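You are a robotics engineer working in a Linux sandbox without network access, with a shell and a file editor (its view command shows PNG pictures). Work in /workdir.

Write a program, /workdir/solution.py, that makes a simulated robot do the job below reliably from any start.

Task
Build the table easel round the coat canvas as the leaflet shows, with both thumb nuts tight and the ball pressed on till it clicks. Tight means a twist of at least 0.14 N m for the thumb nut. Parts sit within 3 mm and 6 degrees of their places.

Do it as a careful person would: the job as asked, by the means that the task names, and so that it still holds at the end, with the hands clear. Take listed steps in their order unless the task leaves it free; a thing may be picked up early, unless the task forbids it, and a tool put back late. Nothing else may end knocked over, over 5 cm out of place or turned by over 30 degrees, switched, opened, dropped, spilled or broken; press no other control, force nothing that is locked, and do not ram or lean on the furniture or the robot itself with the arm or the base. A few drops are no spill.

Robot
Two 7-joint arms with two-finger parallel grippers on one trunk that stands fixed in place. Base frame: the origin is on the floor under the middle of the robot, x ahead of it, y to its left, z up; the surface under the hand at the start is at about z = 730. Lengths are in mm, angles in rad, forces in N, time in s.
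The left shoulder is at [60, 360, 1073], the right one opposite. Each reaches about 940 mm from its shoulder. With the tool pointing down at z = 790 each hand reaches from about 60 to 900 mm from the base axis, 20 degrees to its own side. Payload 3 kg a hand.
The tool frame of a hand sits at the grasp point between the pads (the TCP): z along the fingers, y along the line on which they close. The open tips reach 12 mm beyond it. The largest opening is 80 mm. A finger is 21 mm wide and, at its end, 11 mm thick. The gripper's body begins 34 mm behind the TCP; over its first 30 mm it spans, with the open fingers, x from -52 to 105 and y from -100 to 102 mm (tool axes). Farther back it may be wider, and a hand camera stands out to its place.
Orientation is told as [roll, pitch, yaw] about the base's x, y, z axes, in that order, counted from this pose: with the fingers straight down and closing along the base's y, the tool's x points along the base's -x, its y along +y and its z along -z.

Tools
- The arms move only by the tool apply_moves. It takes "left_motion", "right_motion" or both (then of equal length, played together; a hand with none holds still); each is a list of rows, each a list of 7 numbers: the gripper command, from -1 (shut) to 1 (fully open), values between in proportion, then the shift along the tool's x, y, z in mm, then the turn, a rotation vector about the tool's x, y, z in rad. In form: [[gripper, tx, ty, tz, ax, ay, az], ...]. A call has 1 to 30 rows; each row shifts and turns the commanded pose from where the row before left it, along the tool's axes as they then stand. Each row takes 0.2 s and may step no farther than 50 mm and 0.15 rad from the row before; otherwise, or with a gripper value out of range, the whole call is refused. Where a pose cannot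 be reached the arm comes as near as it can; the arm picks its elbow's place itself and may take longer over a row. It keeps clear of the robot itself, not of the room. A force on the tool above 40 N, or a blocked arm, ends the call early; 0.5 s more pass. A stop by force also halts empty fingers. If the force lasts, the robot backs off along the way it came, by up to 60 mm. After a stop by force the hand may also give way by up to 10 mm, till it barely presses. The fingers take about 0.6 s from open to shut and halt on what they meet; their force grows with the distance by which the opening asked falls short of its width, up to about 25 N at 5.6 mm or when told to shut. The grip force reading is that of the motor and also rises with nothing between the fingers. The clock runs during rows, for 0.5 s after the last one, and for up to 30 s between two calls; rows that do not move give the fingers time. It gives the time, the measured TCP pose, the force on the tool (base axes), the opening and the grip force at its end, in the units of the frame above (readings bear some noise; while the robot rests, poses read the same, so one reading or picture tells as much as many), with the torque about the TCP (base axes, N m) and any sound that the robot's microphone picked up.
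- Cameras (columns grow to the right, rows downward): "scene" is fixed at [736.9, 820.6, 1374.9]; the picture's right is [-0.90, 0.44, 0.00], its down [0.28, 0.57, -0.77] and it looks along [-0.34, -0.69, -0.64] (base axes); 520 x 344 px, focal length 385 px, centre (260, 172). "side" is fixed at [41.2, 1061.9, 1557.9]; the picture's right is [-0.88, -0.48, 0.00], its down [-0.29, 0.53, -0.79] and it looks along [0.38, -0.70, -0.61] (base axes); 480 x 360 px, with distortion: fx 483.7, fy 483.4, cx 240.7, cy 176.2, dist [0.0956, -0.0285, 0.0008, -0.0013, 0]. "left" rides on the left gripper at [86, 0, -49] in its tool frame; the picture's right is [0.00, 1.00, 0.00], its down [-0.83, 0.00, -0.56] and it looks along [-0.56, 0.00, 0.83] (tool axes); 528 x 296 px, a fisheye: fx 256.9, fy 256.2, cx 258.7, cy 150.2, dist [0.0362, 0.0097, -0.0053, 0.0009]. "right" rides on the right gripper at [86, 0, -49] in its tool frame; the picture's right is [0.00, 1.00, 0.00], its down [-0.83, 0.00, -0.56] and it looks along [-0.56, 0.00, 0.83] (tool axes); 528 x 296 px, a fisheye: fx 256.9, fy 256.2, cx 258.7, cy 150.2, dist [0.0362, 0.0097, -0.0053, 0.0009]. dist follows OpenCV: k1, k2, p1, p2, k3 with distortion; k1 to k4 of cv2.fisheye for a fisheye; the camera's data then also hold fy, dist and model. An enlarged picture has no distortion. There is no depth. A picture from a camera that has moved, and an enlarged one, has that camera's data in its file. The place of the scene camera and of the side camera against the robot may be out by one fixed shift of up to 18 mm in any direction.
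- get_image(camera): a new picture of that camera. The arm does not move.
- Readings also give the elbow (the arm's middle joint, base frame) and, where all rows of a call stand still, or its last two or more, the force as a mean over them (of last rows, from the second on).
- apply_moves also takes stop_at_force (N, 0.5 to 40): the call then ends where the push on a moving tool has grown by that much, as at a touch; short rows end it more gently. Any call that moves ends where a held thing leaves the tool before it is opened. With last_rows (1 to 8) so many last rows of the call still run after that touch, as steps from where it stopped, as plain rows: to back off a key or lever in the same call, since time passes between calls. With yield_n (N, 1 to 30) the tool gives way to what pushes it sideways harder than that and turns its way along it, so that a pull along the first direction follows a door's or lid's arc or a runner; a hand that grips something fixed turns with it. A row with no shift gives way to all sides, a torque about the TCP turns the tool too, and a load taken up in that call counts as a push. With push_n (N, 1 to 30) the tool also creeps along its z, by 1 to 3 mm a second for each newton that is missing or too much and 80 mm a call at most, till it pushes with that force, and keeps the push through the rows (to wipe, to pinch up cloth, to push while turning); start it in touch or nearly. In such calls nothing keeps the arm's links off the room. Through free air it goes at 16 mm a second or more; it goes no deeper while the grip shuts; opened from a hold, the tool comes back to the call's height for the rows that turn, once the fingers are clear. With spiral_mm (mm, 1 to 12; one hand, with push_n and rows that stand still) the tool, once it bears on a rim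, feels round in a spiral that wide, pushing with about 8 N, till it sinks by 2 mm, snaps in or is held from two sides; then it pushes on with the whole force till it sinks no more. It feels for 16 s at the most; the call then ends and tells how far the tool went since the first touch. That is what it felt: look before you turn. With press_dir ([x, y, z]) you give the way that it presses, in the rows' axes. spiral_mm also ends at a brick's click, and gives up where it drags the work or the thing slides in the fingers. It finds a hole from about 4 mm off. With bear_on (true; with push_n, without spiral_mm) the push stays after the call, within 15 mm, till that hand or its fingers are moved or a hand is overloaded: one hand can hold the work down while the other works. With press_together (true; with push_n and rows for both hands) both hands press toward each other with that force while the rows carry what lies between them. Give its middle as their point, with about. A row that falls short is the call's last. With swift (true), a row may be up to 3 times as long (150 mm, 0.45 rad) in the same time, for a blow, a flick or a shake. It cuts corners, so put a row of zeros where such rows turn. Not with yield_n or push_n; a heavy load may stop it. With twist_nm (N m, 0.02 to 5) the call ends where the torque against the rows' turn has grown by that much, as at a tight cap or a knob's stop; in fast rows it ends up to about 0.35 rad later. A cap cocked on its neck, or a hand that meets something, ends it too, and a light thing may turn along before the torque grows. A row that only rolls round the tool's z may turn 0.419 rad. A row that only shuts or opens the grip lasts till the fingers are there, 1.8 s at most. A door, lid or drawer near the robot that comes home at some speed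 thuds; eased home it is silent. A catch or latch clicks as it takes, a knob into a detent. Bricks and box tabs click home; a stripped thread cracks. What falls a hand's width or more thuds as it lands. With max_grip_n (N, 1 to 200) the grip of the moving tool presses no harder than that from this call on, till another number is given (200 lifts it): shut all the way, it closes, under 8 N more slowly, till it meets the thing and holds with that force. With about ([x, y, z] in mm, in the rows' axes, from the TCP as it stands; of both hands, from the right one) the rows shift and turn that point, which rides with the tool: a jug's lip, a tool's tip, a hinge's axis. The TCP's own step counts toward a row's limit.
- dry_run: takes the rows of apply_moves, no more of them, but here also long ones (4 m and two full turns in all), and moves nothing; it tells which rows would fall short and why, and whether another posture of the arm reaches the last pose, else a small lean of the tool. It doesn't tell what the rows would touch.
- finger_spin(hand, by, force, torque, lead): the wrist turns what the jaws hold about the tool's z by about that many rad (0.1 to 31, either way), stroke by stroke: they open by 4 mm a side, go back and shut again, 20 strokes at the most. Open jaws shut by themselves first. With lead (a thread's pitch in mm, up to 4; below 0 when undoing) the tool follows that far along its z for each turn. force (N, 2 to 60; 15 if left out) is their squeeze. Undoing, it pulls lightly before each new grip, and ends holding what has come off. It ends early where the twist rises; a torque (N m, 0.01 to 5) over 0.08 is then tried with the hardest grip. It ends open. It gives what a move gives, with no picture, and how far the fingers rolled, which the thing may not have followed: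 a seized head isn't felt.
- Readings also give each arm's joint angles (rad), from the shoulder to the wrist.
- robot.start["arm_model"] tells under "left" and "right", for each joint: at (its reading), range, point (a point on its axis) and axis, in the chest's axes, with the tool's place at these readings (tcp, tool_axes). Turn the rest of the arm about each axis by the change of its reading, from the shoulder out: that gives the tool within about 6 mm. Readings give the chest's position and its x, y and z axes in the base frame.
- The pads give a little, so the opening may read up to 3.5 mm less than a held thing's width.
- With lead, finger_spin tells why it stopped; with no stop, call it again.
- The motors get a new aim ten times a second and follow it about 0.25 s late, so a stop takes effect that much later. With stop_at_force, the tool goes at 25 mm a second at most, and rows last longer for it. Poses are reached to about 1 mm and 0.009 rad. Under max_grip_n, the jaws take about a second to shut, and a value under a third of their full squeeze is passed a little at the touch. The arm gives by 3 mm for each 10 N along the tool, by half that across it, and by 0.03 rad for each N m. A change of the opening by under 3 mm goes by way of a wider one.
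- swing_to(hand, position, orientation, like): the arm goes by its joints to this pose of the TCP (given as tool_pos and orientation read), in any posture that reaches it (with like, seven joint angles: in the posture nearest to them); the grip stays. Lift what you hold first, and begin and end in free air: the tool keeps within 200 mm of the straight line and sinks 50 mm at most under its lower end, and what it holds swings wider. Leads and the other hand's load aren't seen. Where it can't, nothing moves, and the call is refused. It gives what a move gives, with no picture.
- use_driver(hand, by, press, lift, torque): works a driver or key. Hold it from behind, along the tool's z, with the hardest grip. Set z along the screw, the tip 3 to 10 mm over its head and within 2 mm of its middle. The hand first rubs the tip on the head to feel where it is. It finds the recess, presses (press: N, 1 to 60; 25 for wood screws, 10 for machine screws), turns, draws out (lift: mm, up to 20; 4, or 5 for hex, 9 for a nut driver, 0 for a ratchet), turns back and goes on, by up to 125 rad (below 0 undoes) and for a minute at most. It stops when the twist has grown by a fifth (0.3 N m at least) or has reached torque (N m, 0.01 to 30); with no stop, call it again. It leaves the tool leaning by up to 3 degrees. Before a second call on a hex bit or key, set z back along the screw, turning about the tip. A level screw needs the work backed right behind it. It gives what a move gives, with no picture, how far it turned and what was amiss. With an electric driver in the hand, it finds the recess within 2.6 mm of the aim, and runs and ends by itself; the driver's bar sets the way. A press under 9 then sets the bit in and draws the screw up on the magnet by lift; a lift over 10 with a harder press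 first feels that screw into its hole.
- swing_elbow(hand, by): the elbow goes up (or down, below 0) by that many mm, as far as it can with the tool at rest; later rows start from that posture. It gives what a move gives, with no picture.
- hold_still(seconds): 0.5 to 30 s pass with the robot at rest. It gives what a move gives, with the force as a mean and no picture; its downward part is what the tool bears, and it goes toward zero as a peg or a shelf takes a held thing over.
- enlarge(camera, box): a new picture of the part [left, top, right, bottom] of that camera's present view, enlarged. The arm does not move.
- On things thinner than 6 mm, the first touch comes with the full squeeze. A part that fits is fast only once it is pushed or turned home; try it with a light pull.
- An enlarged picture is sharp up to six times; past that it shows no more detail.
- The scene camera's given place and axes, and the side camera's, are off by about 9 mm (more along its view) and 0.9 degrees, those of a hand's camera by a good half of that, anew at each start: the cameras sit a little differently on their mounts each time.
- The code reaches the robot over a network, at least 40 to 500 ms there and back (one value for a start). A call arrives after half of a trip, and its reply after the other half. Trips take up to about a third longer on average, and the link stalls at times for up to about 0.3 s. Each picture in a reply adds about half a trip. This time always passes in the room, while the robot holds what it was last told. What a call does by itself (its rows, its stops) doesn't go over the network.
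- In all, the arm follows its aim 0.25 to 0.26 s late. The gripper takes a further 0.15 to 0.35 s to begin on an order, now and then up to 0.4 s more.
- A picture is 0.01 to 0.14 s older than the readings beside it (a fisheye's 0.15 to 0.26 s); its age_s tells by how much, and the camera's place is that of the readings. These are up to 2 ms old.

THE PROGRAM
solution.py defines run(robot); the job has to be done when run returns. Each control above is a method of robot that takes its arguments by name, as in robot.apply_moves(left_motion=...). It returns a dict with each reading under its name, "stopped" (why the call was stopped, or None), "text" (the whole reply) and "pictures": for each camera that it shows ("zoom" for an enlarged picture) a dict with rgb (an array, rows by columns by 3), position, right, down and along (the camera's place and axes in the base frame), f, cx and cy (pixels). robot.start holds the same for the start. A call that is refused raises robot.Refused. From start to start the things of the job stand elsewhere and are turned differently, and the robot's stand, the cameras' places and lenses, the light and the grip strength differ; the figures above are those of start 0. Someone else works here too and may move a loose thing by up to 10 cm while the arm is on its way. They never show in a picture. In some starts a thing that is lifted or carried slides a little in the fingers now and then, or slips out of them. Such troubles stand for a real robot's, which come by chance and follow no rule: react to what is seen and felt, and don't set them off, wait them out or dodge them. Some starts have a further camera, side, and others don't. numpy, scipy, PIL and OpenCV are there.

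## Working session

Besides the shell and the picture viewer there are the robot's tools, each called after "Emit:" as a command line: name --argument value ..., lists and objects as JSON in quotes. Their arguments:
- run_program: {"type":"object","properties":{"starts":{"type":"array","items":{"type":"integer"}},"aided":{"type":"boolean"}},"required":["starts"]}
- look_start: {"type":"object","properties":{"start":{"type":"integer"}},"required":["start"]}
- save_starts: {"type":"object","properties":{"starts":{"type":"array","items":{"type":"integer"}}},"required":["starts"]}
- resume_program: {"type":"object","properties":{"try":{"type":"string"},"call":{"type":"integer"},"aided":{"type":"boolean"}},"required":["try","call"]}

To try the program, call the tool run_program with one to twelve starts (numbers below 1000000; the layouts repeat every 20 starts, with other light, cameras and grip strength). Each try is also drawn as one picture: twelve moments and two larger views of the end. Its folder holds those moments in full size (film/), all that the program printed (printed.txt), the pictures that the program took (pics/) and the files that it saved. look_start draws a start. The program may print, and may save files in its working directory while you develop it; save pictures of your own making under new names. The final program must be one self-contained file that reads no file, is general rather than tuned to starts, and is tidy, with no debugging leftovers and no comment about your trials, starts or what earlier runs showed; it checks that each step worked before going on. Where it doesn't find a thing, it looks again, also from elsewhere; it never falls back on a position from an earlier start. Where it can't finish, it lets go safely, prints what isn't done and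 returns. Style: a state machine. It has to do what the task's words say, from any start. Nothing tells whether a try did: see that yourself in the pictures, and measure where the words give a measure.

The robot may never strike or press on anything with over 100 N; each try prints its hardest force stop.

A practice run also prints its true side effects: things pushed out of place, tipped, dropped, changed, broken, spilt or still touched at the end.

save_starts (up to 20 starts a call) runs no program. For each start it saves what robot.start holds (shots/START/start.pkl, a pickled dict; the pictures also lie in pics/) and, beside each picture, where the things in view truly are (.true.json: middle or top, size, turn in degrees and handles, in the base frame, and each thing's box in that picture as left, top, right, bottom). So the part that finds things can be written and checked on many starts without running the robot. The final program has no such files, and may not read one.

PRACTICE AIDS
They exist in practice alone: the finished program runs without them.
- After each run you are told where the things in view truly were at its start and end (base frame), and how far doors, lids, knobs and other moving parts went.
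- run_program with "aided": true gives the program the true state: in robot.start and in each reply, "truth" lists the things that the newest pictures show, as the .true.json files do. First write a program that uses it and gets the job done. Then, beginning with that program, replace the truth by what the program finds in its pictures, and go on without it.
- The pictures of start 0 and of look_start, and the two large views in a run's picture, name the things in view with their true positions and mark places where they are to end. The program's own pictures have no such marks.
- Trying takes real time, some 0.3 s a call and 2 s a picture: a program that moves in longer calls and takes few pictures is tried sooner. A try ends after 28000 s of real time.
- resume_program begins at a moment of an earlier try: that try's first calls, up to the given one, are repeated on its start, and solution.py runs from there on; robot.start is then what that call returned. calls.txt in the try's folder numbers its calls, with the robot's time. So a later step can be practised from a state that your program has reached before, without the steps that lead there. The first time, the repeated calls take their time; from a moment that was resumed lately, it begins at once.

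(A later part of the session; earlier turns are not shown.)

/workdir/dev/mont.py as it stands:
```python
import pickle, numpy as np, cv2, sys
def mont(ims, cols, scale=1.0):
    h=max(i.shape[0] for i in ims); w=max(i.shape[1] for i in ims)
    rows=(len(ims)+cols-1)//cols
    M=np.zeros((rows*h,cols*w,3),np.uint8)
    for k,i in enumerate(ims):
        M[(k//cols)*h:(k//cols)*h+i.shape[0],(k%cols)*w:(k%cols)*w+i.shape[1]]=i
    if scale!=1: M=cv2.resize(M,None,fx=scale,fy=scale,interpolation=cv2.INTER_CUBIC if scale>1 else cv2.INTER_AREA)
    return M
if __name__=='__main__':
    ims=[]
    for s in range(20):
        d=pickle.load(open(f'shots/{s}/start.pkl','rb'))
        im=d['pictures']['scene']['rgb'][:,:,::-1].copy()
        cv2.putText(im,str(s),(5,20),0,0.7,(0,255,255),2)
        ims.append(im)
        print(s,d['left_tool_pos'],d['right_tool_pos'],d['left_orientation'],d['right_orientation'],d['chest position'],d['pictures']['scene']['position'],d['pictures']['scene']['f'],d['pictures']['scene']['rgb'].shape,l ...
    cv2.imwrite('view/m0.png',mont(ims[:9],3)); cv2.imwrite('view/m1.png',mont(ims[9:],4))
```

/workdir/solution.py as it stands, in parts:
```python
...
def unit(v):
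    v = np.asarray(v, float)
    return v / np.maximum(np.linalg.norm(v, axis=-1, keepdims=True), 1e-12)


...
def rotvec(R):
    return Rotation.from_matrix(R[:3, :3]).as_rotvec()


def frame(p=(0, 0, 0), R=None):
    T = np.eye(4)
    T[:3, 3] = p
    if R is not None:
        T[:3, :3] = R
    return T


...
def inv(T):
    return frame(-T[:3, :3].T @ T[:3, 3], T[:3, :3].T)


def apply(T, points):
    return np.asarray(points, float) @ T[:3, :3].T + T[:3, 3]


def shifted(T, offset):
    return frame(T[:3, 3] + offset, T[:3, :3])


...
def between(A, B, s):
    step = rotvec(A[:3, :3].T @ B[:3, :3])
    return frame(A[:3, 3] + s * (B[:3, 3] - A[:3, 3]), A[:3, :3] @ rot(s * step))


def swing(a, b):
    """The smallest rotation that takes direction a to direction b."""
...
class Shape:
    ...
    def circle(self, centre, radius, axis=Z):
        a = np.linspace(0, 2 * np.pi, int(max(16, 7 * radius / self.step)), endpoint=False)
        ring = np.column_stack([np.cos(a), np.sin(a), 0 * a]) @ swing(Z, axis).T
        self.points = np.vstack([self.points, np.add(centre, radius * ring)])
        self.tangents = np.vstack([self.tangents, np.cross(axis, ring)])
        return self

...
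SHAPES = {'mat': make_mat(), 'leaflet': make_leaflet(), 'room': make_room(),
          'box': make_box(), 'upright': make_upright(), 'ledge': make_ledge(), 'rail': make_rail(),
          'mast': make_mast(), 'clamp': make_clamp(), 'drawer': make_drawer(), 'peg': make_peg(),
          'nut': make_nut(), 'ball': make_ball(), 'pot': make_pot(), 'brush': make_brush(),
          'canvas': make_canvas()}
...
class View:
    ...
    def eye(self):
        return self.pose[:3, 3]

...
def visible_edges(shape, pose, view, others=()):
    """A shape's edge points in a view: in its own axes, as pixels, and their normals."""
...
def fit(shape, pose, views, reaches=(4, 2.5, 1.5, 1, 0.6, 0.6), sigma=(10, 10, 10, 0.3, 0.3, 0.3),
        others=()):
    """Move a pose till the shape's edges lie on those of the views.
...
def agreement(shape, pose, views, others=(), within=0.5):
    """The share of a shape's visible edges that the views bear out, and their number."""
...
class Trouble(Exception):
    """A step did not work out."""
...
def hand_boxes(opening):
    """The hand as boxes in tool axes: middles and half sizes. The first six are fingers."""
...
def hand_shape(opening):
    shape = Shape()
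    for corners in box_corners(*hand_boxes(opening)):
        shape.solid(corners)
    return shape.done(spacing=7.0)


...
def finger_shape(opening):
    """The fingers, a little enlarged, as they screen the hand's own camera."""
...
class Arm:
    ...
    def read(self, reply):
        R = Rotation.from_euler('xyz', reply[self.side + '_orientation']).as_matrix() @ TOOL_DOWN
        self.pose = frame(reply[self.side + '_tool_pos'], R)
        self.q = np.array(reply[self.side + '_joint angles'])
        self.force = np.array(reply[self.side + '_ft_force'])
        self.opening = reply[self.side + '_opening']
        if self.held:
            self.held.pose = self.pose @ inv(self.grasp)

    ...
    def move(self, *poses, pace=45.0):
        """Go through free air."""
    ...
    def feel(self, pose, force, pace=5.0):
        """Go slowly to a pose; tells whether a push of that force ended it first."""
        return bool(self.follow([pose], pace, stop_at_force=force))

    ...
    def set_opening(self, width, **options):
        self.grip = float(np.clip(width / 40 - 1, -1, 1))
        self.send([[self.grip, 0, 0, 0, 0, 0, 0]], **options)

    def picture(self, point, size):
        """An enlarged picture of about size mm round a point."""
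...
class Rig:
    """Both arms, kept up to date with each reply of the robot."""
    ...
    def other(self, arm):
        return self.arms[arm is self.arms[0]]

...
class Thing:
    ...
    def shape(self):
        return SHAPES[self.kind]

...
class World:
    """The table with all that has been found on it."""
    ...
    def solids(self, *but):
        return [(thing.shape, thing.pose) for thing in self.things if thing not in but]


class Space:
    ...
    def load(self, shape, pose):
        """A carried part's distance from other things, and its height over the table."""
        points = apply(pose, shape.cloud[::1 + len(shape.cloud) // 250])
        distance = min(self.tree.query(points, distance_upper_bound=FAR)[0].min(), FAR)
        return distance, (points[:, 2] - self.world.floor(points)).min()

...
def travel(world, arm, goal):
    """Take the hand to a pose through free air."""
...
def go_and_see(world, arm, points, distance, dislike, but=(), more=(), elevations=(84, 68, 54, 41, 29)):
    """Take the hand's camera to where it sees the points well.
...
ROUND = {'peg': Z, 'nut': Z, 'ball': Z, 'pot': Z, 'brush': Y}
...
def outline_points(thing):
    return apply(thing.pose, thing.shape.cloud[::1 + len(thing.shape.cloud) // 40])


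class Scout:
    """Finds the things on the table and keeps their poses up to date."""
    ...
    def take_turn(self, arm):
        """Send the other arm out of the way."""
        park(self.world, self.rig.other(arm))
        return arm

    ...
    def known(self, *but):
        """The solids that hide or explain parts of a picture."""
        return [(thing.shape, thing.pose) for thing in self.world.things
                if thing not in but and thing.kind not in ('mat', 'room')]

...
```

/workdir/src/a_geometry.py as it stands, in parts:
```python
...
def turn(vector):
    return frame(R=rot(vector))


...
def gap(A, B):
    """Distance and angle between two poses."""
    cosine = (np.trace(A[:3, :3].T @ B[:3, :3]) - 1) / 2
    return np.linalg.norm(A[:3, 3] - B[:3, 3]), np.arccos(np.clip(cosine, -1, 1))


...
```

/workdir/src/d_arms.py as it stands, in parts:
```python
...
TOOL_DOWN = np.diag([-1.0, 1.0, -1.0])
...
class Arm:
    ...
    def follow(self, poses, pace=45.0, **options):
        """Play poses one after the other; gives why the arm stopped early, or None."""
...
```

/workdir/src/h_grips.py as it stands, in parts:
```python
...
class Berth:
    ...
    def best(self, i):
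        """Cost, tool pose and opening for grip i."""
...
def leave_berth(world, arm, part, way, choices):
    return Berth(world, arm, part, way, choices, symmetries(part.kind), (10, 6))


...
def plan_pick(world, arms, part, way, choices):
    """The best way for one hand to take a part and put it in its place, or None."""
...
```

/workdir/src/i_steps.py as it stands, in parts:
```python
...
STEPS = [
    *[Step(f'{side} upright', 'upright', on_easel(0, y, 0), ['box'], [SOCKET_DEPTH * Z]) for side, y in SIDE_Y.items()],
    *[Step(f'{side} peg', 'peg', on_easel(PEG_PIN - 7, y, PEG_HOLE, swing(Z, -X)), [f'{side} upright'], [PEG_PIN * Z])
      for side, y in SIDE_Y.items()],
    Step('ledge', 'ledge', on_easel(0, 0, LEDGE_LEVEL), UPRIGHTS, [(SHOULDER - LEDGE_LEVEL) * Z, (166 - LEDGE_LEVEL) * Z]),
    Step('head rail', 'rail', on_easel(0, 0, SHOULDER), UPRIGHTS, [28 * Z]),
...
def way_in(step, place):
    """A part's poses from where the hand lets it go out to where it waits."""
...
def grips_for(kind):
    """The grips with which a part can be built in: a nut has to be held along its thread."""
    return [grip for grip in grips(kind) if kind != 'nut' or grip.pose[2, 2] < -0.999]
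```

```bash
cd /workdir && cat > src/k_builder.py <<'E'
# ---------------------------------------------------------------------------
# The state machine
# ---------------------------------------------------------------------------

State = enum.Enum('State', 'SURVEY NEXT_STEP FIND PICK CARRY ALIGN INSERT RELEASE VERIFY RECOVER DONE GIVE_UP')


class Builder:
    """Builds the easel step by step. Each state is a method that gives the next state."""

    def __init__(self, robot):
        self.rig, self.world = Rig(robot), World()
        self.scout = Scout(self.rig, self.world)
        self.state = State.SURVEY
        self.built = {}                    # step name: its part
        self.failures = Counter()
        self.index = self.part = self.views = self.plan = self.arm = self.place = None

    @property
    def step(self):
        return STEPS[self.index]

    def run(self):
        while self.state not in (State.DONE, State.GIVE_UP):
            checkpoint(self)  # dev
            try:
                self.state = getattr(self, self.state.name.lower())()
            except Trouble as trouble:
                print(f'{self.state.name}: {trouble}')
                self.state = State.RECOVER

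    def survey(self):
        self.scout.survey()
        self.built['box'] = self.scout.box
        return State.NEXT_STEP

    def next_step(self):
        self.index = next((i for i, step in enumerate(STEPS) if step.name not in self.built), None)
        return State.DONE if self.index is None else State.FIND

    def find(self):
        self.place = self.built['box'].pose @ self.step.place
        self.part, self.views = self.scout.find(self.step.kind, self.place[:3, 3])
        self.plan = plan_pick(self.world, self.rig.arms, self.part, way_in(self.step, self.place),
                              grips_for(self.step.kind))
        if not self.plan:
            raise Trouble('no grip')
        note('plan', self.plan.arm.side, self.plan.cost, 'grip', p6(self.plan.grip.pose), 'tool', p6(self.plan.tool), self.plan.opening)  # dev
        return State.PICK

    def pick(self):
        plan, part = self.plan, self.part
        arm = self.arm = self.scout.take_turn(plan.arm)
        arm.set_opening(plan.opening)
        travel(self.world, arm, plan.tool @ frame(-STROKE * Z))
        view = arm.picture(part.centre, 2 * part.shape.radius + 30)
        others = self.scout.known(part)
        pose = fit(part.shape, part.pose, [*self.views, view], (2, 1.5, 1, 0.7), (2, 2, 2, 0.03, 0.03, 0.03), others)
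        share, count = agreement(part.shape, pose, [view], others, 1.0)
        note('last look', p6(inv(part.pose) @ pose), share, count)  # dev
        snap('pick', [*self.views, view], [(part.shape, pose)], others)  # dev
        if count > 15 and share < 0.45:
            return State.FIND
        tool, part.pose = pose @ inv(part.pose) @ plan.tool, pose
        if arm.feel(tool @ frame(-12 * Z), 5) or arm.feel(tool, 5, pace=2.5):
            raise Trouble('the fingers met something')
        arm.set_opening(0)
        note('closed', arm.opening, p6(inv(tool) @ arm.pose), arm.force)  # dev
        if abs(arm.opening + 1.5 - plan.grip.width) > 3.5:
            raise Trouble('missed')
        arm.held, arm.grasp = part, inv(part.pose) @ arm.pose
        arm.grasp = arm.grasp @ frame((0, apply(inv(arm.grasp), plan.grip.pose[:3, 3])[1], 0))
        arm.grasp[:3, :3] = swing(arm.grasp[:3, 1], plan.grip.pose[:3, 1]) @ arm.grasp[:3, :3] if part.kind not in ROUND else arm.grasp[:3, :3]
        arm.move(shifted(arm.aim, 15 * Z), shifted(arm.aim, 60 * Z), pace=12)
        return State.CARRY

    def carry(self):
        arm, part = self.arm, self.part
        way = way_in(self.step, self.place)
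        berth = leave_berth(self.world, arm, part, way, [Grip(arm.grasp, self.plan.grip.width, 0)])
        cost, tool, self.opening = berth.best(0)
        if np.isinf(cost):
            raise Trouble('no way in')
        self.twist = inv(way[0]) @ tool @ inv(arm.grasp)
        arm.grasp = self.twist @ arm.grasp
        travel(self.world, arm, way[-1] @ arm.grasp)
        return State.ALIGN

    def align(self):
        arm, part, step = self.arm, self.part, self.step
        watcher = self.rig.other(arm)
        supports = [self.built[name] for name in step.on]
        way = way_in(step, self.place)
        more = [(hand_shape(round(self.opening)), pose @ arm.grasp) for pose in way[::2]]
        more.append((hand_shape(round(self.opening)), way[0] @ arm.grasp @ frame(-STROKE * Z)))
        points = np.vstack([outline_points(part), apply(way[0], part.shape.vertices)])
        middle = points.mean(0)
        size = 2 * np.linalg.norm(points - middle, axis=1).max() + 60
        views = [arm.picture(middle, size)]

        def dislike(directions):
            return 0.5 * np.abs(directions[:, 2] - 0.5) + sum(
                5 * np.maximum(np.abs(directions @ unit(view.eye - middle)) - 0.6, 0) for view in views[1:])

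        for _ in range(2):
            if go_and_see(self.world, watcher, points, max(190, 1.1 * size), dislike, [part, *supports], more, (54, 41, 29, 17)):
                views.append(watcher.picture(middle, size))
        others = self.scout.known(part)
        pose = fit(part.shape, part.pose, views, (6, 4, 3, 2, 1.5, 1, 0.7, 0.7), (4, 4, 4, 0.1, 0.1, 0.1), others)
        note('in hand', p6(inv(part.pose) @ pose), agreement(part.shape, pose, views, others))  # dev
        for v in views: note('   one view', p6(inv(pose) @ fit(part.shape, pose, [v], (1.5, 1, 0.7), (1, 1, 1, 0.02, 0.02, 0.02), others)), agreement(part.shape, pose, [v], others))  # dev
        part.pose, arm.grasp = pose, inv(pose) @ arm.pose
        places = []
        for name, support in zip(step.on, supports):
            others = self.scout.known(support)
            pose = fit(support.shape, support.pose, views, (3, 2, 1.5, 1, 0.7), (2, 2, 2, 0.01, 0.01, 0.01), others)
            note('support', name, p6(inv(support.pose) @ pose), agreement(support.shape, pose, views, others))  # dev
            for v in views: note('   one view', p6(inv(pose) @ fit(support.shape, pose, [v], (1.5, 1, 0.7), (1, 1, 1, 0.002, 0.002, 0.002), others)), agreement(support.shape, pose, [v], others))  # dev
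            support.pose = pose
            places.append(pose @ inv(PLACES[name]) @ step.place)
        snap('align', views, [(t.shape, t.pose) for t in (part, *supports)], self.scout.known())  # dev
        self.place = between(places[0], places[-1], 0.5)
        return State.INSERT

    def insert(self):
        arm, step = self.arm, self.step
        way = way_in(step, self.place)
        axis = self.place[:3, :3] @ unit(step.way[0])
        entry = self.place @ frame(step.way[-1]) @ arm.grasp
        arm.move(shifted(entry, 4 * axis), pace=8)
        for depth in range(0, 40, 3):
            goal = shifted(entry, -depth * axis)
            stopped = arm.feel(goal, 6, pace=1.5)
            note('insert', depth, stopped, p6(inv(self.place) @ arm.pose @ inv(arm.grasp)), arm.force)  # dev
            if stopped:
                break
        return State.RELEASE

    def release(self):
        arm = self.arm
        arm.held = None
        arm.set_opening(self.opening)
        note('released', arm.force, arm.opening)  # dev
        arm.move(arm.aim @ frame(-STROKE * Z), pace=12)
        return State.VERIFY

    def verify(self):
        part = self.part
        views = [arm.picture(part.centre, 2 * part.shape.radius + 50) for arm in self.rig.arms]
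        others = self.scout.known(part)
        part.pose = fit(part.shape, part.pose, views, (3, 2, 1.5, 1, 0.7), (3, 3, 3, 0.03, 0.03, 0.03), others)
        note('verify', p6(inv(self.built['box'].pose @ self.step.place) @ part.pose), agreement(part.shape, part.pose, views, others))  # dev
        snap('verify', views, [(part.shape, part.pose)], others)  # dev
        part.built_in, self.built[self.step.name] = True, part
        return State.NEXT_STEP

    def recover(self):
        return State.GIVE_UP


def run(robot):
    cv2.setNumThreads(1)
    Builder(robot).run()
E
cat >> src/i_steps.py <<'E'


PLACES = {'box': np.eye(4), **{step.name: step.place for step in STEPS}}
E
cat > dev/harness.py <<'E'
import pickle,json,os,sys,time,types,traceback,glob
np.set_printoptions(precision=2,suppress=True,linewidth=200)
_D=types.SimpleNamespace(n=0,clock=0.0,log=None,stop=None,t0=time.time(),last=None)
def p6(T): return np.r_[T[:3,3],np.degrees(rotvec(T))].round(2)
def note(*a):
    a=[tuple(round(float(y),2) for y in x) if isinstance(x,tuple) and all(isinstance(y,(int,float,np.number)) for y in x) else round(float(x),2) if isinstance(x,(float,np.floating)) else x for x in a]
    with open('log.txt','a') as f: print(f'[{_D.n} {_D.clock:.0f}s]',*a,file=f)
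def snap(tag,views,things,others=()):
    ims=[]
    for view in views:
        im=view.rgb[:,:,::-1].copy()
        for sh,T in things:
            for q in visible_edges(sh,T,view,[o for o in others if o[1] is not T])[1]: cv2.circle(im,tuple(int(round(v*16)) for v in q),14,(0,0,255),-1,cv2.LINE_AA,4)
        ims.append(cv2.resize(im[::-1,::-1],(528,528)))
    if ims:
        os.makedirs('snap',exist_ok=True); cv2.imwrite(f'snap/{_D.n:04d}_{tag}.jpg',np.hstack(ims),[1,92])
        for v in views: v._cache={}
        _dump((views,[(next(k for k,s in SHAPES.items() if s is sh),T) for sh,T in things if any(s is sh for s in SHAPES.values())]),f'snap/{_D.n:04d}_{tag}.pkl')
class _Spy:
    def __init__(s,robot): s._r=robot; s.Refused=robot.Refused; s.start=robot.start
    def __getattr__(s,name):
        f=getattr(s._r,name)
        def call(**k):
            _D.n+=1
            try: r=f(**k)
            except s.Refused as e: note('REFUSED',name,e); raise
            _D.clock=r.get('clock',_D.clock); _D.last=r
            with open('replies.txt','a') as o:
                print(_D.n,name,{a:(f'{len(b)} rows' if a.endswith('motion') else b) for a,b in k.items()},' | '.join(l for l in r.get('text','').split('\n') if not any(w in l for w in('joint angles','elbow','chest'))),file=o)
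            return r
        return call
class _P(pickle.Pickler):
    def persistent_id(s,o):
        if isinstance(o,_Spy): return ('robot',)
        if isinstance(o,State): return ('state',o.name)
        if isinstance(o,type) and globals().get(o.__name__) is o and o.__module__==State.__module__: return ('class',o.__name__)
        if isinstance(o,Shape):
            for k,v in SHAPES.items():
                if v is o: return ('shape',k)
            if len(o.solids)==6: return ('fingers',int(round(2*(np.abs(o.solids[0][:,1]).min()+1.2))))
            if len(o.solids)==len(hand_boxes(10)[0]): return ('hand',int(round(2*np.abs(o.solids[0][:,1]).min())))
        return None
def _dump(o,fn):
    with open(fn,'wb') as f: _P(f).dump(o)
def _load(fn,robot=None):
    class U(pickle.Unpickler):
        def persistent_load(s,p):
            return robot if p[0]=='robot' else State[p[1]] if p[0]=='state' else globals()[p[1]] if p[0]=='class' else SHAPES[p[1]] if p[0]=='shape' else finger_shape(p[1]) if p[0]=='fingers' else hand_shape(p[1])
    return U(open(fn,'rb')).load()
class _Stop(Exception): pass
def checkpoint(b):
    os.makedirs('ck',exist_ok=True); name=b.step.name.replace(' ','_') if b.index is not None else '-'
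    for v in b.views or (): v._cache={}
    st=b.rig.start; b.rig.start=None; _dump(b,f'ck/{_D.n:04d}_{name}_{b.state.name}.pkl'); b.rig.start=st
    note('==',name,b.state.name,f'cpu {time.process_time():.0f} real {time.time()-_D.t0:.0f}')
    if _D.stop and re.search(_D.stop,f'{name} {b.state.name}') and _D.n>_D.n0: raise _Stop()
import re
def run(robot):
    cv2.setNumThreads(1)
    cfg=json.load(open('/workdir/dev/cfg.json')); _D.stop=cfg.get('stop'); spy=_Spy(robot); _D.n0=0
    try:
        if robot.start.get('clock',1)>0.5:
            start=re.search(r'start(\d+)',os.getcwd()).group(1); fn=cfg['resume'][start]
            b=_load(fn,spy); _D.n=_D.n0=int(os.path.basename(fn).split('_')[0]); note('resumed',fn)
            if cfg.get('state'): b.state=State[cfg['state']]
        else: b=Builder(spy)
        if cfg.get('script'): exec(open(cfg['script']).read(),{**globals(),'b':b})
        else: b.run(); checkpoint(b)
    except _Stop: print('stopped as asked')
    except Exception: note(traceback.format_exc()); print(traceback.format_exc()[-600:])
E
cat > build.py <<'E'
"""build.py -> final solution.py ; build.py dev [key=value ...] -> with harness (stop=regex, resume=ckfile, state=, script=)"""
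import glob,sys,json,re,os
text='\n\n'.join(open(f).read() for f in sorted(glob.glob('/workdir/src/*.py')))
if sys.argv[1:]:
    text+='\n\n'+open('/workdir/dev/harness.py').read(); cfg={'resume':{}}
    for a in sys.argv[2:]:
        k,v=a.split('=',1)
        if k=='resume':
            run,pat=v.split(':'); f=sorted(glob.glob(f'/workdir/runs/{run}*/ck/*{pat}*'))
            f=f[0]; cfg['resume'][re.search(r'start(\d+)',f).group(1)]=f; print('try',f.split('/')[3],'call',int(os.path.basename(f).split('_')[0]),os.path.basename(f))
        else: cfg[k]='/workdir/'+v if k=='script' else v
    json.dump(cfg,open('/workdir/dev/cfg.json','w'))
else: text=''.join(l for l in text.splitlines(True) if not l.rstrip().endswith('# dev'))
compile(text,'solution.py','exec')
open('/workdir/solution.py','w').write(text)
print(len(text.splitlines()),'lines')
E
cat >> dev/lib.py <<'E'
_p6=p6
exec(compile(open('/workdir/dev/harness.py').read(),'harness','exec'))
def note(*a): print(*a)
def snap(*a,**k): pass
def ck(run,pat): return _load(sorted(glob.glob(f'/workdir/runs/{run}*/ck/*{pat}*'))[0])
def snapped(run,pat): return _load(sorted(glob.glob(f'/workdir/runs/{run}*/snap/*{pat}*.pkl'))[0])
E
python3 build.py dev stop='right_peg FIND'
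```

```text
2071 lines
```

Emit:
run_program --starts '[0]'

```text
start 0: the program ran to its end; ended at 93 s after 68 calls; force stops 0; side effects: none; picture: runs/010_start0/film.png
truly, at the start (base frame, mm): easel upright middle [415.0, 417.0, 753.0], turned 104.0 degrees; brass peg middle [693.0, -191.0, 750.0], turned 138.0 degrees; easel upright middle [467.0, 417.0, 753.0], turned 104.0 degrees; brass peg middle [481.0, 159.0, 744.0], turned -157.0 degrees; easel ledge middle [559.0, 440.0, 746.0], turned 52.0 degrees; head rail middle [433.0, 218.0, 747.0], turned 82.0 degrees; easel mast middle [675.0, 416.0, 755.0], turned 148.0 degrees; coat canvas middle [670.0, -95.0, 813.0], turned -90.0 degrees; canvas clamp middle [385.0, -29.0, 746.0], turned -111.0 degrees; pencil drawer middle [576.0, -210.0, 746.0], turned -30.0 degrees; blue water pot middle [474.0, -166.0, 753.0], turned 28.0 degrees; short red brush middle [593.0, -45.0, 751.0], turned -180.0 degrees; thumb nut middle [404.0, 110.0, 745.0], turned 21.0 degrees; thumb nut middle [382.0, -263.0, 737.0], turned 48.0 degrees; ball finial middle [795.0, -88.0, 742.0], turned 169.0 degrees; easel box middle [587.0, 180.0, 770.0], turned -90.0 degrees
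truly, at the end (base frame, mm): easel upright middle [415.0, 417.0, 753.0], turned 104.0 degrees; brass peg middle [693.0, -191.0, 750.0], turned 138.0 degrees; easel upright middle [467.0, 417.0, 753.0], turned 104.0 degrees; brass peg middle [481.0, 159.0, 744.0], turned -157.0 degrees; easel ledge middle [559.0, 440.0, 746.0], turned 52.0 degrees; head rail middle [433.0, 218.0, 747.0], turned 82.0 degrees; easel mast middle [675.0, 416.0, 755.0], turned 148.0 degrees; coat canvas middle [670.0, -95.0, 813.0], turned -90.0 degrees; canvas clamp middle [385.0, -29.0, 746.0], turned -111.0 degrees; pencil drawer middle [576.0, -210.0, 746.0], turned -30.0 degrees; blue water pot middle [474.0, -166.0, 753.0], turned 28.0 degrees; short red brush middle [593.0, -45.0, 751.0], turned -180.0 degrees; thumb nut middle [404.0, 110.0, 745.0], turned 21.0 degrees; thumb nut middle [382.0, -263.0, 737.0], turned 48.0 degrees; ball finial middle [795.0, -88.0, 742.0], turned 169.0 degrees; easel box middle [587.0, 180.0, 770.0], turned -90.0 degrees
Traceback (most recent call last):
  File "solution.py", line 2069, in run
    else: b.run(); checkpoint(b)
          ~~~~~^^
  File "solution.py", line 1863, in run
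    self.state = getattr(self, self.state.name.lower())()
                 ~~~~~~~~~~~~~~~~~~~~~~~~~~~~~~~~~~~~~~^^
  File "solution.py", line 1869, in survey
    self.scout.survey()
    ~~~~~~~~~~~~~~~~~^^
  File "solution.py", line 1549, in survey
    sturdy = [part for part in world.loose() if MATERIAL[part.kind] == 'beech']
                                                ~~~~~~~~^^^^^^^^^^^
KeyError: 'canvas'
```

```bash
cd /workdir && sed -i "s/if MATERIAL\[part.kind\] == 'beech'\]/if MATERIAL.get(part.kind) == 'beech']/" src/g_scout.py && python3 build.py dev stop='right_peg FIND'
```

```text
2071 lines
```

Emit:
run_program --starts '[0]'

```text
start 0: the program ran to its end; ended at 40 s after 32 calls; force stops 0; side effects: none; picture: runs/011_start0/film.png
truly, at the start (base frame, mm): easel upright middle [415.0, 417.0, 753.0], turned 104.0 degrees; brass peg middle [693.0, -191.0, 750.0], turned 138.0 degrees; easel upright middle [467.0, 417.0, 753.0], turned 104.0 degrees; brass peg middle [481.0, 159.0, 744.0], turned -157.0 degrees; easel ledge middle [559.0, 440.0, 746.0], turned 52.0 degrees; head rail middle [433.0, 218.0, 747.0], turned 82.0 degrees; easel mast middle [675.0, 416.0, 755.0], turned 148.0 degrees; coat canvas middle [670.0, -95.0, 813.0], turned -90.0 degrees; canvas clamp middle [385.0, -29.0, 746.0], turned -111.0 degrees; pencil drawer middle [576.0, -210.0, 746.0], turned -30.0 degrees; blue water pot middle [474.0, -166.0, 753.0], turned 28.0 degrees; short red brush middle [593.0, -45.0, 751.0], turned -180.0 degrees; thumb nut middle [404.0, 110.0, 745.0], turned 21.0 degrees; thumb nut middle [382.0, -263.0, 737.0], turned 48.0 degrees; ball finial middle [795.0, -88.0, 742.0], turned 169.0 degrees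; easel box middle [587.0, 180.0, 770.0], turned -90.0 degrees
truly, at the end (base frame, mm): easel upright middle [415.0, 417.0, 753.0], turned 104.0 degrees; brass peg middle [693.0, -191.0, 750.0], turned 138.0 degrees; easel upright middle [467.0, 417.0, 753.0], turned 104.0 degrees; brass peg middle [481.0, 159.0, 744.0], turned -157.0 degrees; easel ledge middle [559.0, 440.0, 746.0], turned 52.0 degrees; head rail middle [433.0, 218.0, 747.0], turned 82.0 degrees; easel mast middle [675.0, 416.0, 755.0], turned 148.0 degrees; coat canvas middle [670.0, -95.0, 813.0], turned -90.0 degrees; canvas clamp middle [385.0, -29.0, 746.0], turned -111.0 degrees; pencil drawer middle [576.0, -210.0, 746.0], turned -30.0 degrees; blue water pot middle [474.0, -166.0, 753.0], turned 28.0 degrees; short red brush middle [593.0, -45.0, 751.0], turned -180.0 degrees; thumb nut middle [404.0, 110.0, 745.0], turned 21.0 degrees; thumb nut middle [382.0, -263.0, 737.0], turned 48.0 degrees; ball finial middle [795.0, -88.0, 742.0], turned 169.0 degrees; easel box middle [587.0, 180.0, 770.0], turned -90.0 degrees
SURVEY: the right arm fell short by 6 mm and 0.00 rad
```

```bash
cd /workdir && cat runs/011_start0/log.txt; ls runs/011_start0/snap
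```

```text
[0 0s] == - SURVEY cpu 2 real 0
[32 40s] == - RECOVER cpu 5 real 56
[32 40s] == - GIVE_UP cpu 5 real 56ls: cannot access 'runs/011_start0/snap': No such file or directory
```

```bash
cd /workdir && tail -3 runs/011_start0/replies.txt | cut -c1-900; diff <(head -33 runs/010_start0/calls.txt) <(head -33 runs/011_start0/calls.txt) | head -20; sed -n 30,33p runs/010_start0/replies.txt | cut -c1-700
```

```text
30 enlarge {'camera': 'right', 'box': [57, 0, 280, 222]} 1.71 times; it has an f, cx and cy of its own
31 enlarge {'camera': 'right', 'box': [235, 0, 457, 222]} 1.74 times; it has an f, cx and cy of its own
32 apply_moves {'right_motion': '6 rows'} clock: 40.2 | left_tool_pos: [341.3, 450.0, 1150.6] | left_orientation: [-0.003, 0.007, 0.002] | left_ft_force: [-0.9, -0.1, -0.2] | left_moment: [-0.02, -0.01, -0.01] | left_opening: 80.1 | left_grip_force: 0.1 | right_tool_pos: [495.9, 43.7, 1132.2] | right_orientation: [0.002, 0.117, 0.003] | right_ft_force: [-0.4, -0.1, 0.9] | right_moment: [0.02, 0.02, 0.0] | right_opening: 80.0 | right_grip_force: 0.0 | right joints allow a turn about the tool's z of: [1.396, -4.363]
1c1
< 1 1.0 s apply_moves
---
> 1 1.1 s apply_moves
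3,4c3,4
< 3 4.7 s apply_moves
< 4 6.4 s apply_moves
---
> 3 4.8 s apply_moves
> 4 6.5 s apply_moves
7,8c7,8
< 7 8.2 s enlarge
< 8 8.5 s enlarge
---
> 7 8.3 s enlarge
> 8 8.6 s enlarge
10,16c10,16
< 10 12.3 s apply_moves
< 11 13.9 s apply_moves
< 12 15.2 s hold_still
30 enlarge {'camera': 'right', 'box': [58, 0, 280, 221]} 1.72 times; it has an f, cx and cy of its own
31 enlarge {'camera': 'right', 'box': [235, 0, 457, 222]} 1.74 times; it has an f, cx and cy of its own
32 apply_moves {'right_motion': '6 rows'} clock: 39.3 | left_tool_pos: [340.3, 449.4, 1149.6] | left_orientation: [-0.005, -0.001, -0.002] | left_ft_force: [-0.6, -0.5, -0.1] | left_moment: [0.05, 0.03, 0.02] | left_opening: 80.1 | left_grip_force: 0.0 | right_tool_pos: [497.1, 44.1, 1132.9] | right_orientation: [-0.005, 0.115, -0.002] | right_ft_force: [1.3, 0.7, -0.4] | right_moment: [-0.01, 0.07, 0.03] | right_opening: 80.0 | right_grip_force: 0.1 | right joints allow a turn about the tool's z of: [1.396, -4.363]
33 hold_still {'seconds': 0.6} clock: 40.6 | left_tool_pos: [340.2, 449.5, 1149.7] | left_orientation: [-0.005, -0.001, -0.002] | left_ft_force: [-0.4, -0.8, -0.5] | left_mean force: [0.03, -0.09, -0.33] | left_moment: [0.0, 0.01, -0.02] | left_opening: 80.1 | left_grip_force: 0.1 | right_tool_pos: [497.0, 44.1, 1132.9] | right_orientation: [-0.003, 0.117, 0.0] | right_ft_force: [1.0, -0.1, 0.3] | right_mean force: [0.01, -0.02, -0.1] | right_moment: [-0.02, 0.02, 0.01] | right_opening: 80.0 | right_grip_force: 0.1
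```

```bash
cd /workdir && for r in 010 011; do grep apply_moves runs/${r}_start0/replies.txt | python3 -c "
import sys,re
for l in sys.stdin:
    s=re.search(r\"'(left|right)_motion': '(\d+)\",l); side=s.group(1)
    print(l.split()[0],side,s.group(2),re.search(r'clock: (\S+)',l).group(1),re.search(side+r'_tool_pos: (\[.*?\])',l).group(1),re.search(side+r'_orientation: (\[.*?\])',l).group(1), l.split('grip_force')[-1][8:].strip()[:200])
" | head -12; done; sed -n 22,32p runs/011_start0/replies.txt | cut -c1-150
```

```text
1 left 2 1.0 [442.7, 414.1, 1136.1] [0.0, -0.002, 0.0] left joints allow a turn about the tool's z of: [4.538, -3.142]
2 right 2 2.1 [575.9, -60.9, 1120.5] [0.0, 0.0, 0.0] right joints allow a turn about the tool's z of: [1.571, -4.189]
3 right 9 4.7 [402.4, -262.8, 1231.7] [0.002, 0.099, 0.005] right joints allow a turn about the tool's z of: [3.142, -5.236]
4 left 5 6.4 [396.3, 260.6, 1233.7] [0.003, 0.101, 0.002] left joints allow a turn about the tool's z of: [5.236, -3.142]
10 right 6 12.3 [337.6, -446.3, 1148.2] [-0.002, 0.0, -0.002] right joints allow a turn about the tool's z of: [3.491, -4.363]
11 left 4 13.9 [384.6, 353.7, 1137.8] [-0.003, 0.121, 0.002] left joints allow a turn about the tool's z of: [4.712, -3.142]
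15 left 7 18.0 [618.4, 355.1, 1139.3] [0.0, 0.119, -0.005] left joints allow a turn about the tool's z of: [3.665, -1.92]
19 left 7 22.1 [496.9, 146.5, 1136.2] [0.002, 0.122, 0.0] left joints allow a turn about the tool's z of: [4.014, -1.745]
23 left 11 26.9 [340.4, 449.8, 1149.2] [-0.009, -0.004, -0.004] left joints allow a turn about the tool's z of: [4.363, -3.491]
24 right 11 30.7 [388.1, -115.3, 1136.1] [0.002, 0.121, -0.002] right joints allow a turn about the tool's z of: [2.443, -5.236]
28 right 7 35.4 [615.1, -122.1, 1141.0] [-0.002, 0.124, 0.002] right joints allow a turn about the tool's z of: [1.745, -4.014]
32 right 6 39.3 [497.1, 44.1, 1132.9] [-0.005, 0.115, -0.002] right joints allow a turn about the tool's z of: [1.396, -4.363]
1 left 2 1.1 [442.6, 414.1, 1135.3] [0.0, -0.002, 0.0] left joints allow a turn about the tool's z of: [4.538, -3.142]
2 right 2 2.1 [576.0, -60.7, 1120.0] [0.0, 0.0, 0.0] right joints allow a turn about the tool's z of: [1.571, -4.189]
3 right 9 4.8 [401.6, -262.5, 1232.6] [0.004, 0.094, 0.004] right joints allow a turn about the tool's z of: [3.142, -5.236]
4 left 5 6.5 [396.9, 260.8, 1234.6] [0.004, 0.101, 0.002] left joints allow a turn about the tool's z of: [5.236, -3.142]
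10 right 6 12.4 [338.6, -446.6, 1148.9] [-0.004, 0.005, 0.0] right joints allow a turn about the tool's z of: [3.491, -4.363]
11 left 4 14.0 [384.1, 353.7, 1136.9] [-0.005, 0.122, -0.007] left joints allow a turn about the tool's z of: [4.712, -3.142]
15 left 7 18.1 [619.2, 356.2, 1141.0] [-0.002, 0.12, 0.005] left joints allow a turn about the tool's z of: [3.665, -1.92]
19 left 7 22.1 [495.6, 146.5, 1134.8] [0.004, 0.115, 0.0] left joints allow a turn about the tool's z of: [4.014, -1.745]
23 left 11 27.7 [341.3, 450.0, 1150.6] [-0.003, 0.007, 0.002] left joints allow a turn about the tool's z of: [4.363, -3.491]
24 right 11 31.5 [388.2, -115.3, 1135.5] [-0.004, 0.119, -0.005] right joints allow a turn about the tool's z of: [2.443, -5.236]
28 right 7 35.6 [615.7, -123.1, 1141.1] [0.004, 0.126, -0.002] right joints allow a turn about the tool's z of: [1.745, -4.014]
32 right 6 40.2 [495.9, 43.7, 1132.2] [0.002, 0.117, 0.003] right joints allow a turn about the tool's z of: [1.396, -4.363]
22 enlarge {'camera': 'left', 'box': [235, 0, 460, 224]} 1.70 times; it has an f, cx and cy of its own
23 apply_moves {'left_motion': '11 rows'} clock: 27.7 | left_tool_pos: [341.3, 450.0, 1150.6] | left_orientation: [-0.003, 0.007, 0.002] | left_ft_for
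24 apply_moves {'right_motion': '11 rows'} clock: 31.5 | left_tool_pos: [341.3, 450.0, 1150.5] | left_orientation: [-0.003, 0.007, 0.002] | left_ft_fo
25 hold_still {'seconds': 0.6} clock: 32.8 | left_tool_pos: [341.3, 450.0, 1150.5] | left_orientation: [-0.003, 0.007, 0.002] | left_ft_force: [0.7, -
26 enlarge {'camera': 'right', 'box': [58, 0, 283, 224]} 1.70 times; it has an f, cx and cy of its own
27 enlarge {'camera': 'right', 'box': [238, 0, 462, 224]} 1.69 times; it has an f, cx and cy of its own
28 apply_moves {'right_motion': '7 rows'} clock: 35.6 | left_tool_pos: [341.1, 450.2, 1150.5] | left_orientation: [-0.002, 0.007, 0.002] | left_ft_for
29 hold_still {'seconds': 0.6} clock: 36.9 | left_tool_pos: [341.2, 450.0, 1150.5] | left_orientation: [-0.003, 0.007, 0.002] | left_ft_force: [0.1, -
30 enlarge {'camera': 'right', 'box': [57, 0, 280, 222]} 1.71 times; it has an f, cx and cy of its own
31 enlarge {'camera': 'right', 'box': [235, 0, 457, 222]} 1.74 times; it has an f, cx and cy of its own
32 apply_moves {'right_motion': '6 rows'} clock: 40.2 | left_tool_pos: [341.3, 450.0, 1150.6] | left_orientation: [-0.003, 0.007, 0.002] | left_ft_for
```

```bash
cd /workdir && cat > dev/x_track.py <<'E'
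arm=b.rig.arms[1]
def go(T,pace=45,tag=''):
    a=arm.aim; arm.follow([T],pace); e1=p6(inv(T)@arm.pose); b.rig.call('hold_still',seconds=0.6); e2=p6(inv(T)@arm.pose)
    note(tag,'d',gap(a,T),pace,e1,e2)
P=arm.pose
go(P@frame((0,0,-0.01)),tag='none')
go(shifted(P,60*Z)); go(P); go(shifted(P,60*Z),10); go(P,10)
Q=frame((400,-260,1230),TOOL_DOWN)@turn(0.1*Y); go(Q); go(P); go(Q,15); go(P,15)
Q=frame((615,-120,1138),TOOL_DOWN)@turn(0.12*Y); go(Q); R=frame((496,40,1138),TOOL_DOWN)@turn(0.12*Y); go(R); go(Q); go(R,15)
W=frame((480,-10,860),TOOL_DOWN); go(W); go(shifted(W,-30*Z),10)
for i in range(1,9): go(shifted(W,-(30+3*i)*Z),1.5)
for i in range(1,9): go(shifted(W,-54*Z+0.4*i*X),1.5)
arm.set_opening(0); go(shifted(W,-100*Z),10)
for k in range(3):
    s=arm.follow([shifted(W,-125*Z)],1.0,stop_at_force=3); note(s,arm.pose[:3,3],arm.force)
    b.rig.call('hold_still',seconds=0.6); note(arm.pose[:3,3],arm.force)
    go(shifted(W,-100*Z),10)
E
python3 build.py dev script=dev/x_track.py
```

```text
2071 lines
```

Emit:
run_program --starts '[0]'

```text
start 0: the program ran to its end; ended at 115 s after 77 calls; force stops 0; side effects: none; picture: runs/012_start0/film.png
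truly, at the start (base frame, mm): easel upright middle [415.0, 417.0, 753.0], turned 104.0 degrees; brass peg middle [693.0, -191.0, 750.0], turned 138.0 degrees; easel upright middle [467.0, 417.0, 753.0], turned 104.0 degrees; brass peg middle [481.0, 159.0, 744.0], turned -157.0 degrees; easel ledge middle [559.0, 440.0, 746.0], turned 52.0 degrees; head rail middle [433.0, 218.0, 747.0], turned 82.0 degrees; easel mast middle [675.0, 416.0, 755.0], turned 148.0 degrees; coat canvas middle [670.0, -95.0, 813.0], turned -90.0 degrees; canvas clamp middle [385.0, -29.0, 746.0], turned -111.0 degrees; pencil drawer middle [576.0, -210.0, 746.0], turned -30.0 degrees; blue water pot middle [474.0, -166.0, 753.0], turned 28.0 degrees; short red brush middle [593.0, -45.0, 751.0], turned -180.0 degrees; thumb nut middle [404.0, 110.0, 745.0], turned 21.0 degrees; thumb nut middle [382.0, -263.0, 737.0], turned 48.0 degrees; ball finial middle [795.0, -88.0, 742.0], turned 169.0 degrees; easel box middle [587.0, 180.0, 770.0], turned -90.0 degrees
truly, at the end (base frame, mm): easel upright middle [415.0, 417.0, 753.0], turned 104.0 degrees; brass peg middle [693.0, -191.0, 750.0], turned 138.0 degrees; easel upright middle [467.0, 417.0, 753.0], turned 104.0 degrees; brass peg middle [484.0, 160.0, 745.0], turned -157.0 degrees; easel ledge middle [559.0, 440.0, 746.0], turned 52.0 degrees; head rail middle [433.0, 218.0, 747.0], turned 82.0 degrees; easel mast middle [675.0, 416.0, 755.0], turned 148.0 degrees; coat canvas middle [670.0, -95.0, 813.0], turned -90.0 degrees; canvas clamp middle [385.0, -29.0, 746.0], turned -111.0 degrees; pencil drawer middle [576.0, -210.0, 746.0], turned -30.0 degrees; blue water pot middle [474.0, -166.0, 753.0], turned 28.0 degrees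; short red brush middle [593.0, -45.0, 751.0], turned -180.0 degrees; thumb nut middle [404.0, 110.0, 745.0], turned 21.0 degrees; thumb nut middle [382.0, -263.0, 737.0], turned 48.0 degrees; ball finial middle [795.0, -88.0, 742.0], turned 169.0 degrees; easel work mat middle [540.0, 180.0, 744.0], turned -90.0 degrees
```

```bash
cd /workdir && cat runs/012_start0/log.txt; grep stop_at runs/012_start0/replies.txt | head -1 | cut -c1-1200
```

```text
[2 2s] none d (0.01, 0.0) 45 [ 0.   -0.2   0.01  0.    0.    0.  ] [ 0.   -0.2   0.01  0.    0.    0.  ]
[4 4s]  d (59.99, 0.0) 45 [2.2 1.3 0.3 0.  0.  0. ] [2.4 1.3 0.5 0.  0.  0. ]
[6 7s]  d (60.0, 0.0) 45 [ 2.1  1.7 -1.1  0.   0.   0. ] [ 2.1  1.8 -1.   0.   0.   0. ]
[8 10s]  d (60.0, 0.0) 10 [ 0.5  0.  -0.3  0.   0.   0. ] [ 0.5  0.1 -0.1  0.   0.   0. ]
[10 13s]  d (60.0, 0.0) 10 [0.7 0.7 0.2 0.  0.  0. ] [0.9 0.7 0.1 0.  0.  0. ]
[12 17s]  d (316.32, 0.1) 45 [ 0.97  1.5   0.4  -0.11 -0.34 -0.  ] [-0.22  1.7   0.18 -0.02 -0.11  0.17]
[14 21s]  d (316.32, 0.1) 45 [-0.4  -1.4  -2.8   0.23 -0.   -0.17] [ 0.1  -1.5  -2.8   0.11 -0.11 -0.17]
[16 27s]  d (316.32, 0.1) 15 [ 0.24  1.3   0.63  0.13 -0.06 -0.11] [-0.06  1.7   0.6   0.13  0.06 -0.11]
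[18 34s]  d (316.32, 0.1) 15 [-0.1   0.4   0.1   0.   -0.11  0.23] [-0.1  -0.1   0.2   0.   -0.11  0.23]
[20 36s]  d (103.68, 0.12) 45 [ 2.97 -0.9   1.26  0.01 -0.17 -0.11] [ 2.79 -1.7   1.95  0.13 -0.17 -0.11]
[22 39s]  d (199.4, 0.0) 45 [ 3.84 -1.   -0.95  0.16 -0.29  0.11] [ 4.04 -0.7  -0.92  0.13 -0.17 -0.11]
[24 42s]  d (199.4, 0.0) 45 [-0.85  1.5   4.53  0.01 -0.06 -0.11] [-0.54  1.8   4.47  0.13 -0.17 -0.11]
[26 47s]  d (199.4, 0.0) 15 [-0.44 -1.2  -0.56  0.11 -0.17  0.  ] [-0.94 -0.2  -0.52  0.13 -0.17 -0.11]
[28 50s]  d (282.91, 0.12) 45 [-2.6  -3.   -3.5  -0.11  0.11 -0.17] [-2.5  -2.9  -3.1   0.    0.11 -0.17]
[30 53s]  d (30.0, 0.0) 10 [-2.2  -1.4  -0.8   0.    0.17 -0.17] [-2.3  -1.4  -1.1   0.    0.11 -0.17]
[32 55s]  d (3.0, 0.0) 1.5 [-1.6  -0.1  -0.3   0.    0.11 -0.17] [-1.6  -0.1  -0.3   0.    0.11 -0.17]
[34 58s]  d (3.0, 0.0) 1.5 [-0.9   0.5  -0.2   0.    0.11 -0.17] [-0.9   0.4  -0.2   0.    0.11 -0.17]
[36 60s]  d (3.0, 0.0) 1.5 [-0.2  -0.5   0.    0.    0.11 -0.17] [-0.2  -0.4  -0.1   0.    0.11 -0.17]
[38 62s]  d (3.0, 0.0) 1.5 [-0.5  -0.4   0.    0.    0.11 -0.17] [-0.5  -0.3  -0.2   0.    0.11 -0.17]
[40 65s]  d (3.0, 0.0) 1.5 [-1.7  -0.4  -0.2   0.    0.11 -0.17] [-1.7  -0.4  -0.3   0.    0.11 -0.17]
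[42 67s]  d (3.0, 0.0) 1.5 [-1.1  -0.1   0.1   0.    0.11 -0.17] [-0.9   0.   -0.3   0.    0.11 -0.17]
[44 70s]  d (3.0, 0.0) 1.5 [-1.8  -0.6  -0.6   0.    0.11 -0.17] [-1.7  -0.6  -0.6   0.    0.11 -0.17]
[46 72s]  d (3.0, 0.0) 1.5 [-0.4   0.    0.    0.    0.11 -0.17] [-0.4   0.   -0.2   0.    0.11 -0.17]
[48 74s]  d (0.4, 0.0) 1.5 [ 0.    0.   -0.1   0.    0.11 -0.17] [ 0.    0.   -0.1   0.    0.11 -0.17]
[50 76s]  d (0.4, 0.0) 1.5 [-0.5  -0.4   0.2   0.    0.11 -0.17] [-0.4  -0.3   0.1   0.    0.11 -0.17]
[52 79s]  d (0.4, 0.0) 1.5 [-1.2  -0.8  -0.3   0.    0.11 -0.17] [-1.1  -0.8  -0.3   0.    0.11 -0.17]
[54 81s]  d (0.4, 0.0) 1.5 [-0.8   0.2   0.1   0.    0.11 -0.17] [-0.8   0.2   0.1   0.    0.11 -0.17]
[56 83s]  d (0.4, 0.0) 1.5 [-1.6  -0.2   1.1   0.    0.11 -0.17] [-1.5  -0.2   1.    0.    0.11 -0.17]
[58 85s]  d (0.4, 0.0) 1.5 [-1.1  -0.3  -0.2   0.    0.11 -0.17] [-1.1  -0.3  -0.1   0.    0.11 -0.17]
[60 87s]  d (0.4, 0.0) 1.5 [-0.7  -0.2  -0.2   0.    0.11 -0.17] [-0.7  -0.3  -0.2   0.    0.11 -0.17]
[62 90s]  d (0.4, 0.0) 1.5 [-1.2   0.2   0.8   0.    0.11 -0.17] [-1.1   0.3   0.8   0.    0.11 -0.17]
[65 94s]  d (46.11, 0.0) 10 [ 0.1  -1.3  -0.6   0.    0.17 -0.17] [ 0.3  -1.7  -0.3   0.    0.11 -0.17]
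[66 98s] stopped in row 13 (right hand): the force on the tool changed by as much as was asked; the commanded pose now lies on the row's line, as far along as the tool got [481.3 -11.3 749.9] [ 0.3  0.  -0.7]
[67 99s] [480.2 -10.7 750.1] [0.3 0.2 0.6]
[69 102s]  d (10.27, 0.0) 10 [ 1.6   1.   -0.5  -0.    0.11  0.34] [ 1.5   0.9  -0.4  -0.    0.11  0.34]
[70 105s] stopped in row 13 (right hand): the force on the tool changed by as much as was asked; the commanded pose now lies on the row's line, as far along as the tool got [479.4  -9.  750.1] [ 1.1 -0.2  0. ]
[71 106s] [479.5  -9.  750.1] [ 0.6 -0.3 -0.3]
[73 108s]  d (9.97, 0.01) 10 [ 0.2  -0.1   0.9   0.17 -0.4  -0.23] [ 0.    0.    0.8   0.17 -0.4  -0.23]
[74 112s] stopped in row 13 (right hand): the force on the tool changed by as much as was asked; the commanded pose now lies on the row's line, as far along as the tool got [479.9  -9.6 750.2] [-0.1 -0.2  1.2]
[75 113s] [479.9  -9.5 750.2] [-0.4  0.   0.6]
[77 115s]  d (9.81, 0.01) 10 [-0.4  -2.1  -0.1   0.    0.11 -0.17] [-0.4  -1.8  -0.1   0.    0.11 -0.17]
66 apply_moves {'right_motion': '25 rows', 'stop_at_force': 3} clock: 97.7 | left_tool_pos: [439.8, 412.8, 1078.3] | left_orientation: [0.0, 0.0, 0.0] | left_ft_force: [-0.5, -0.7, -0.8] | left_moment: [-0.05, 0.01, 0.0] | left_opening: 80.1 | left_grip_force: 0.0 | right_tool_pos: [481.3, -11.3, 749.9] | right_orientation: [0.0, 0.002, 0.003] | right_ft_force: [0.3, 0.0, -0.7] | right_moment: [-0.02, -0.03, 0.04] | right_opening: 0.2 | right_grip_force: 18.9 | right joints allow a turn about the tool's z of: [2.094, -5.061] | stopped in row 13 (right hand): the force on the tool changed by as much as was asked; the commanded pose now lies on the row's line, as far along as the tool got
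```

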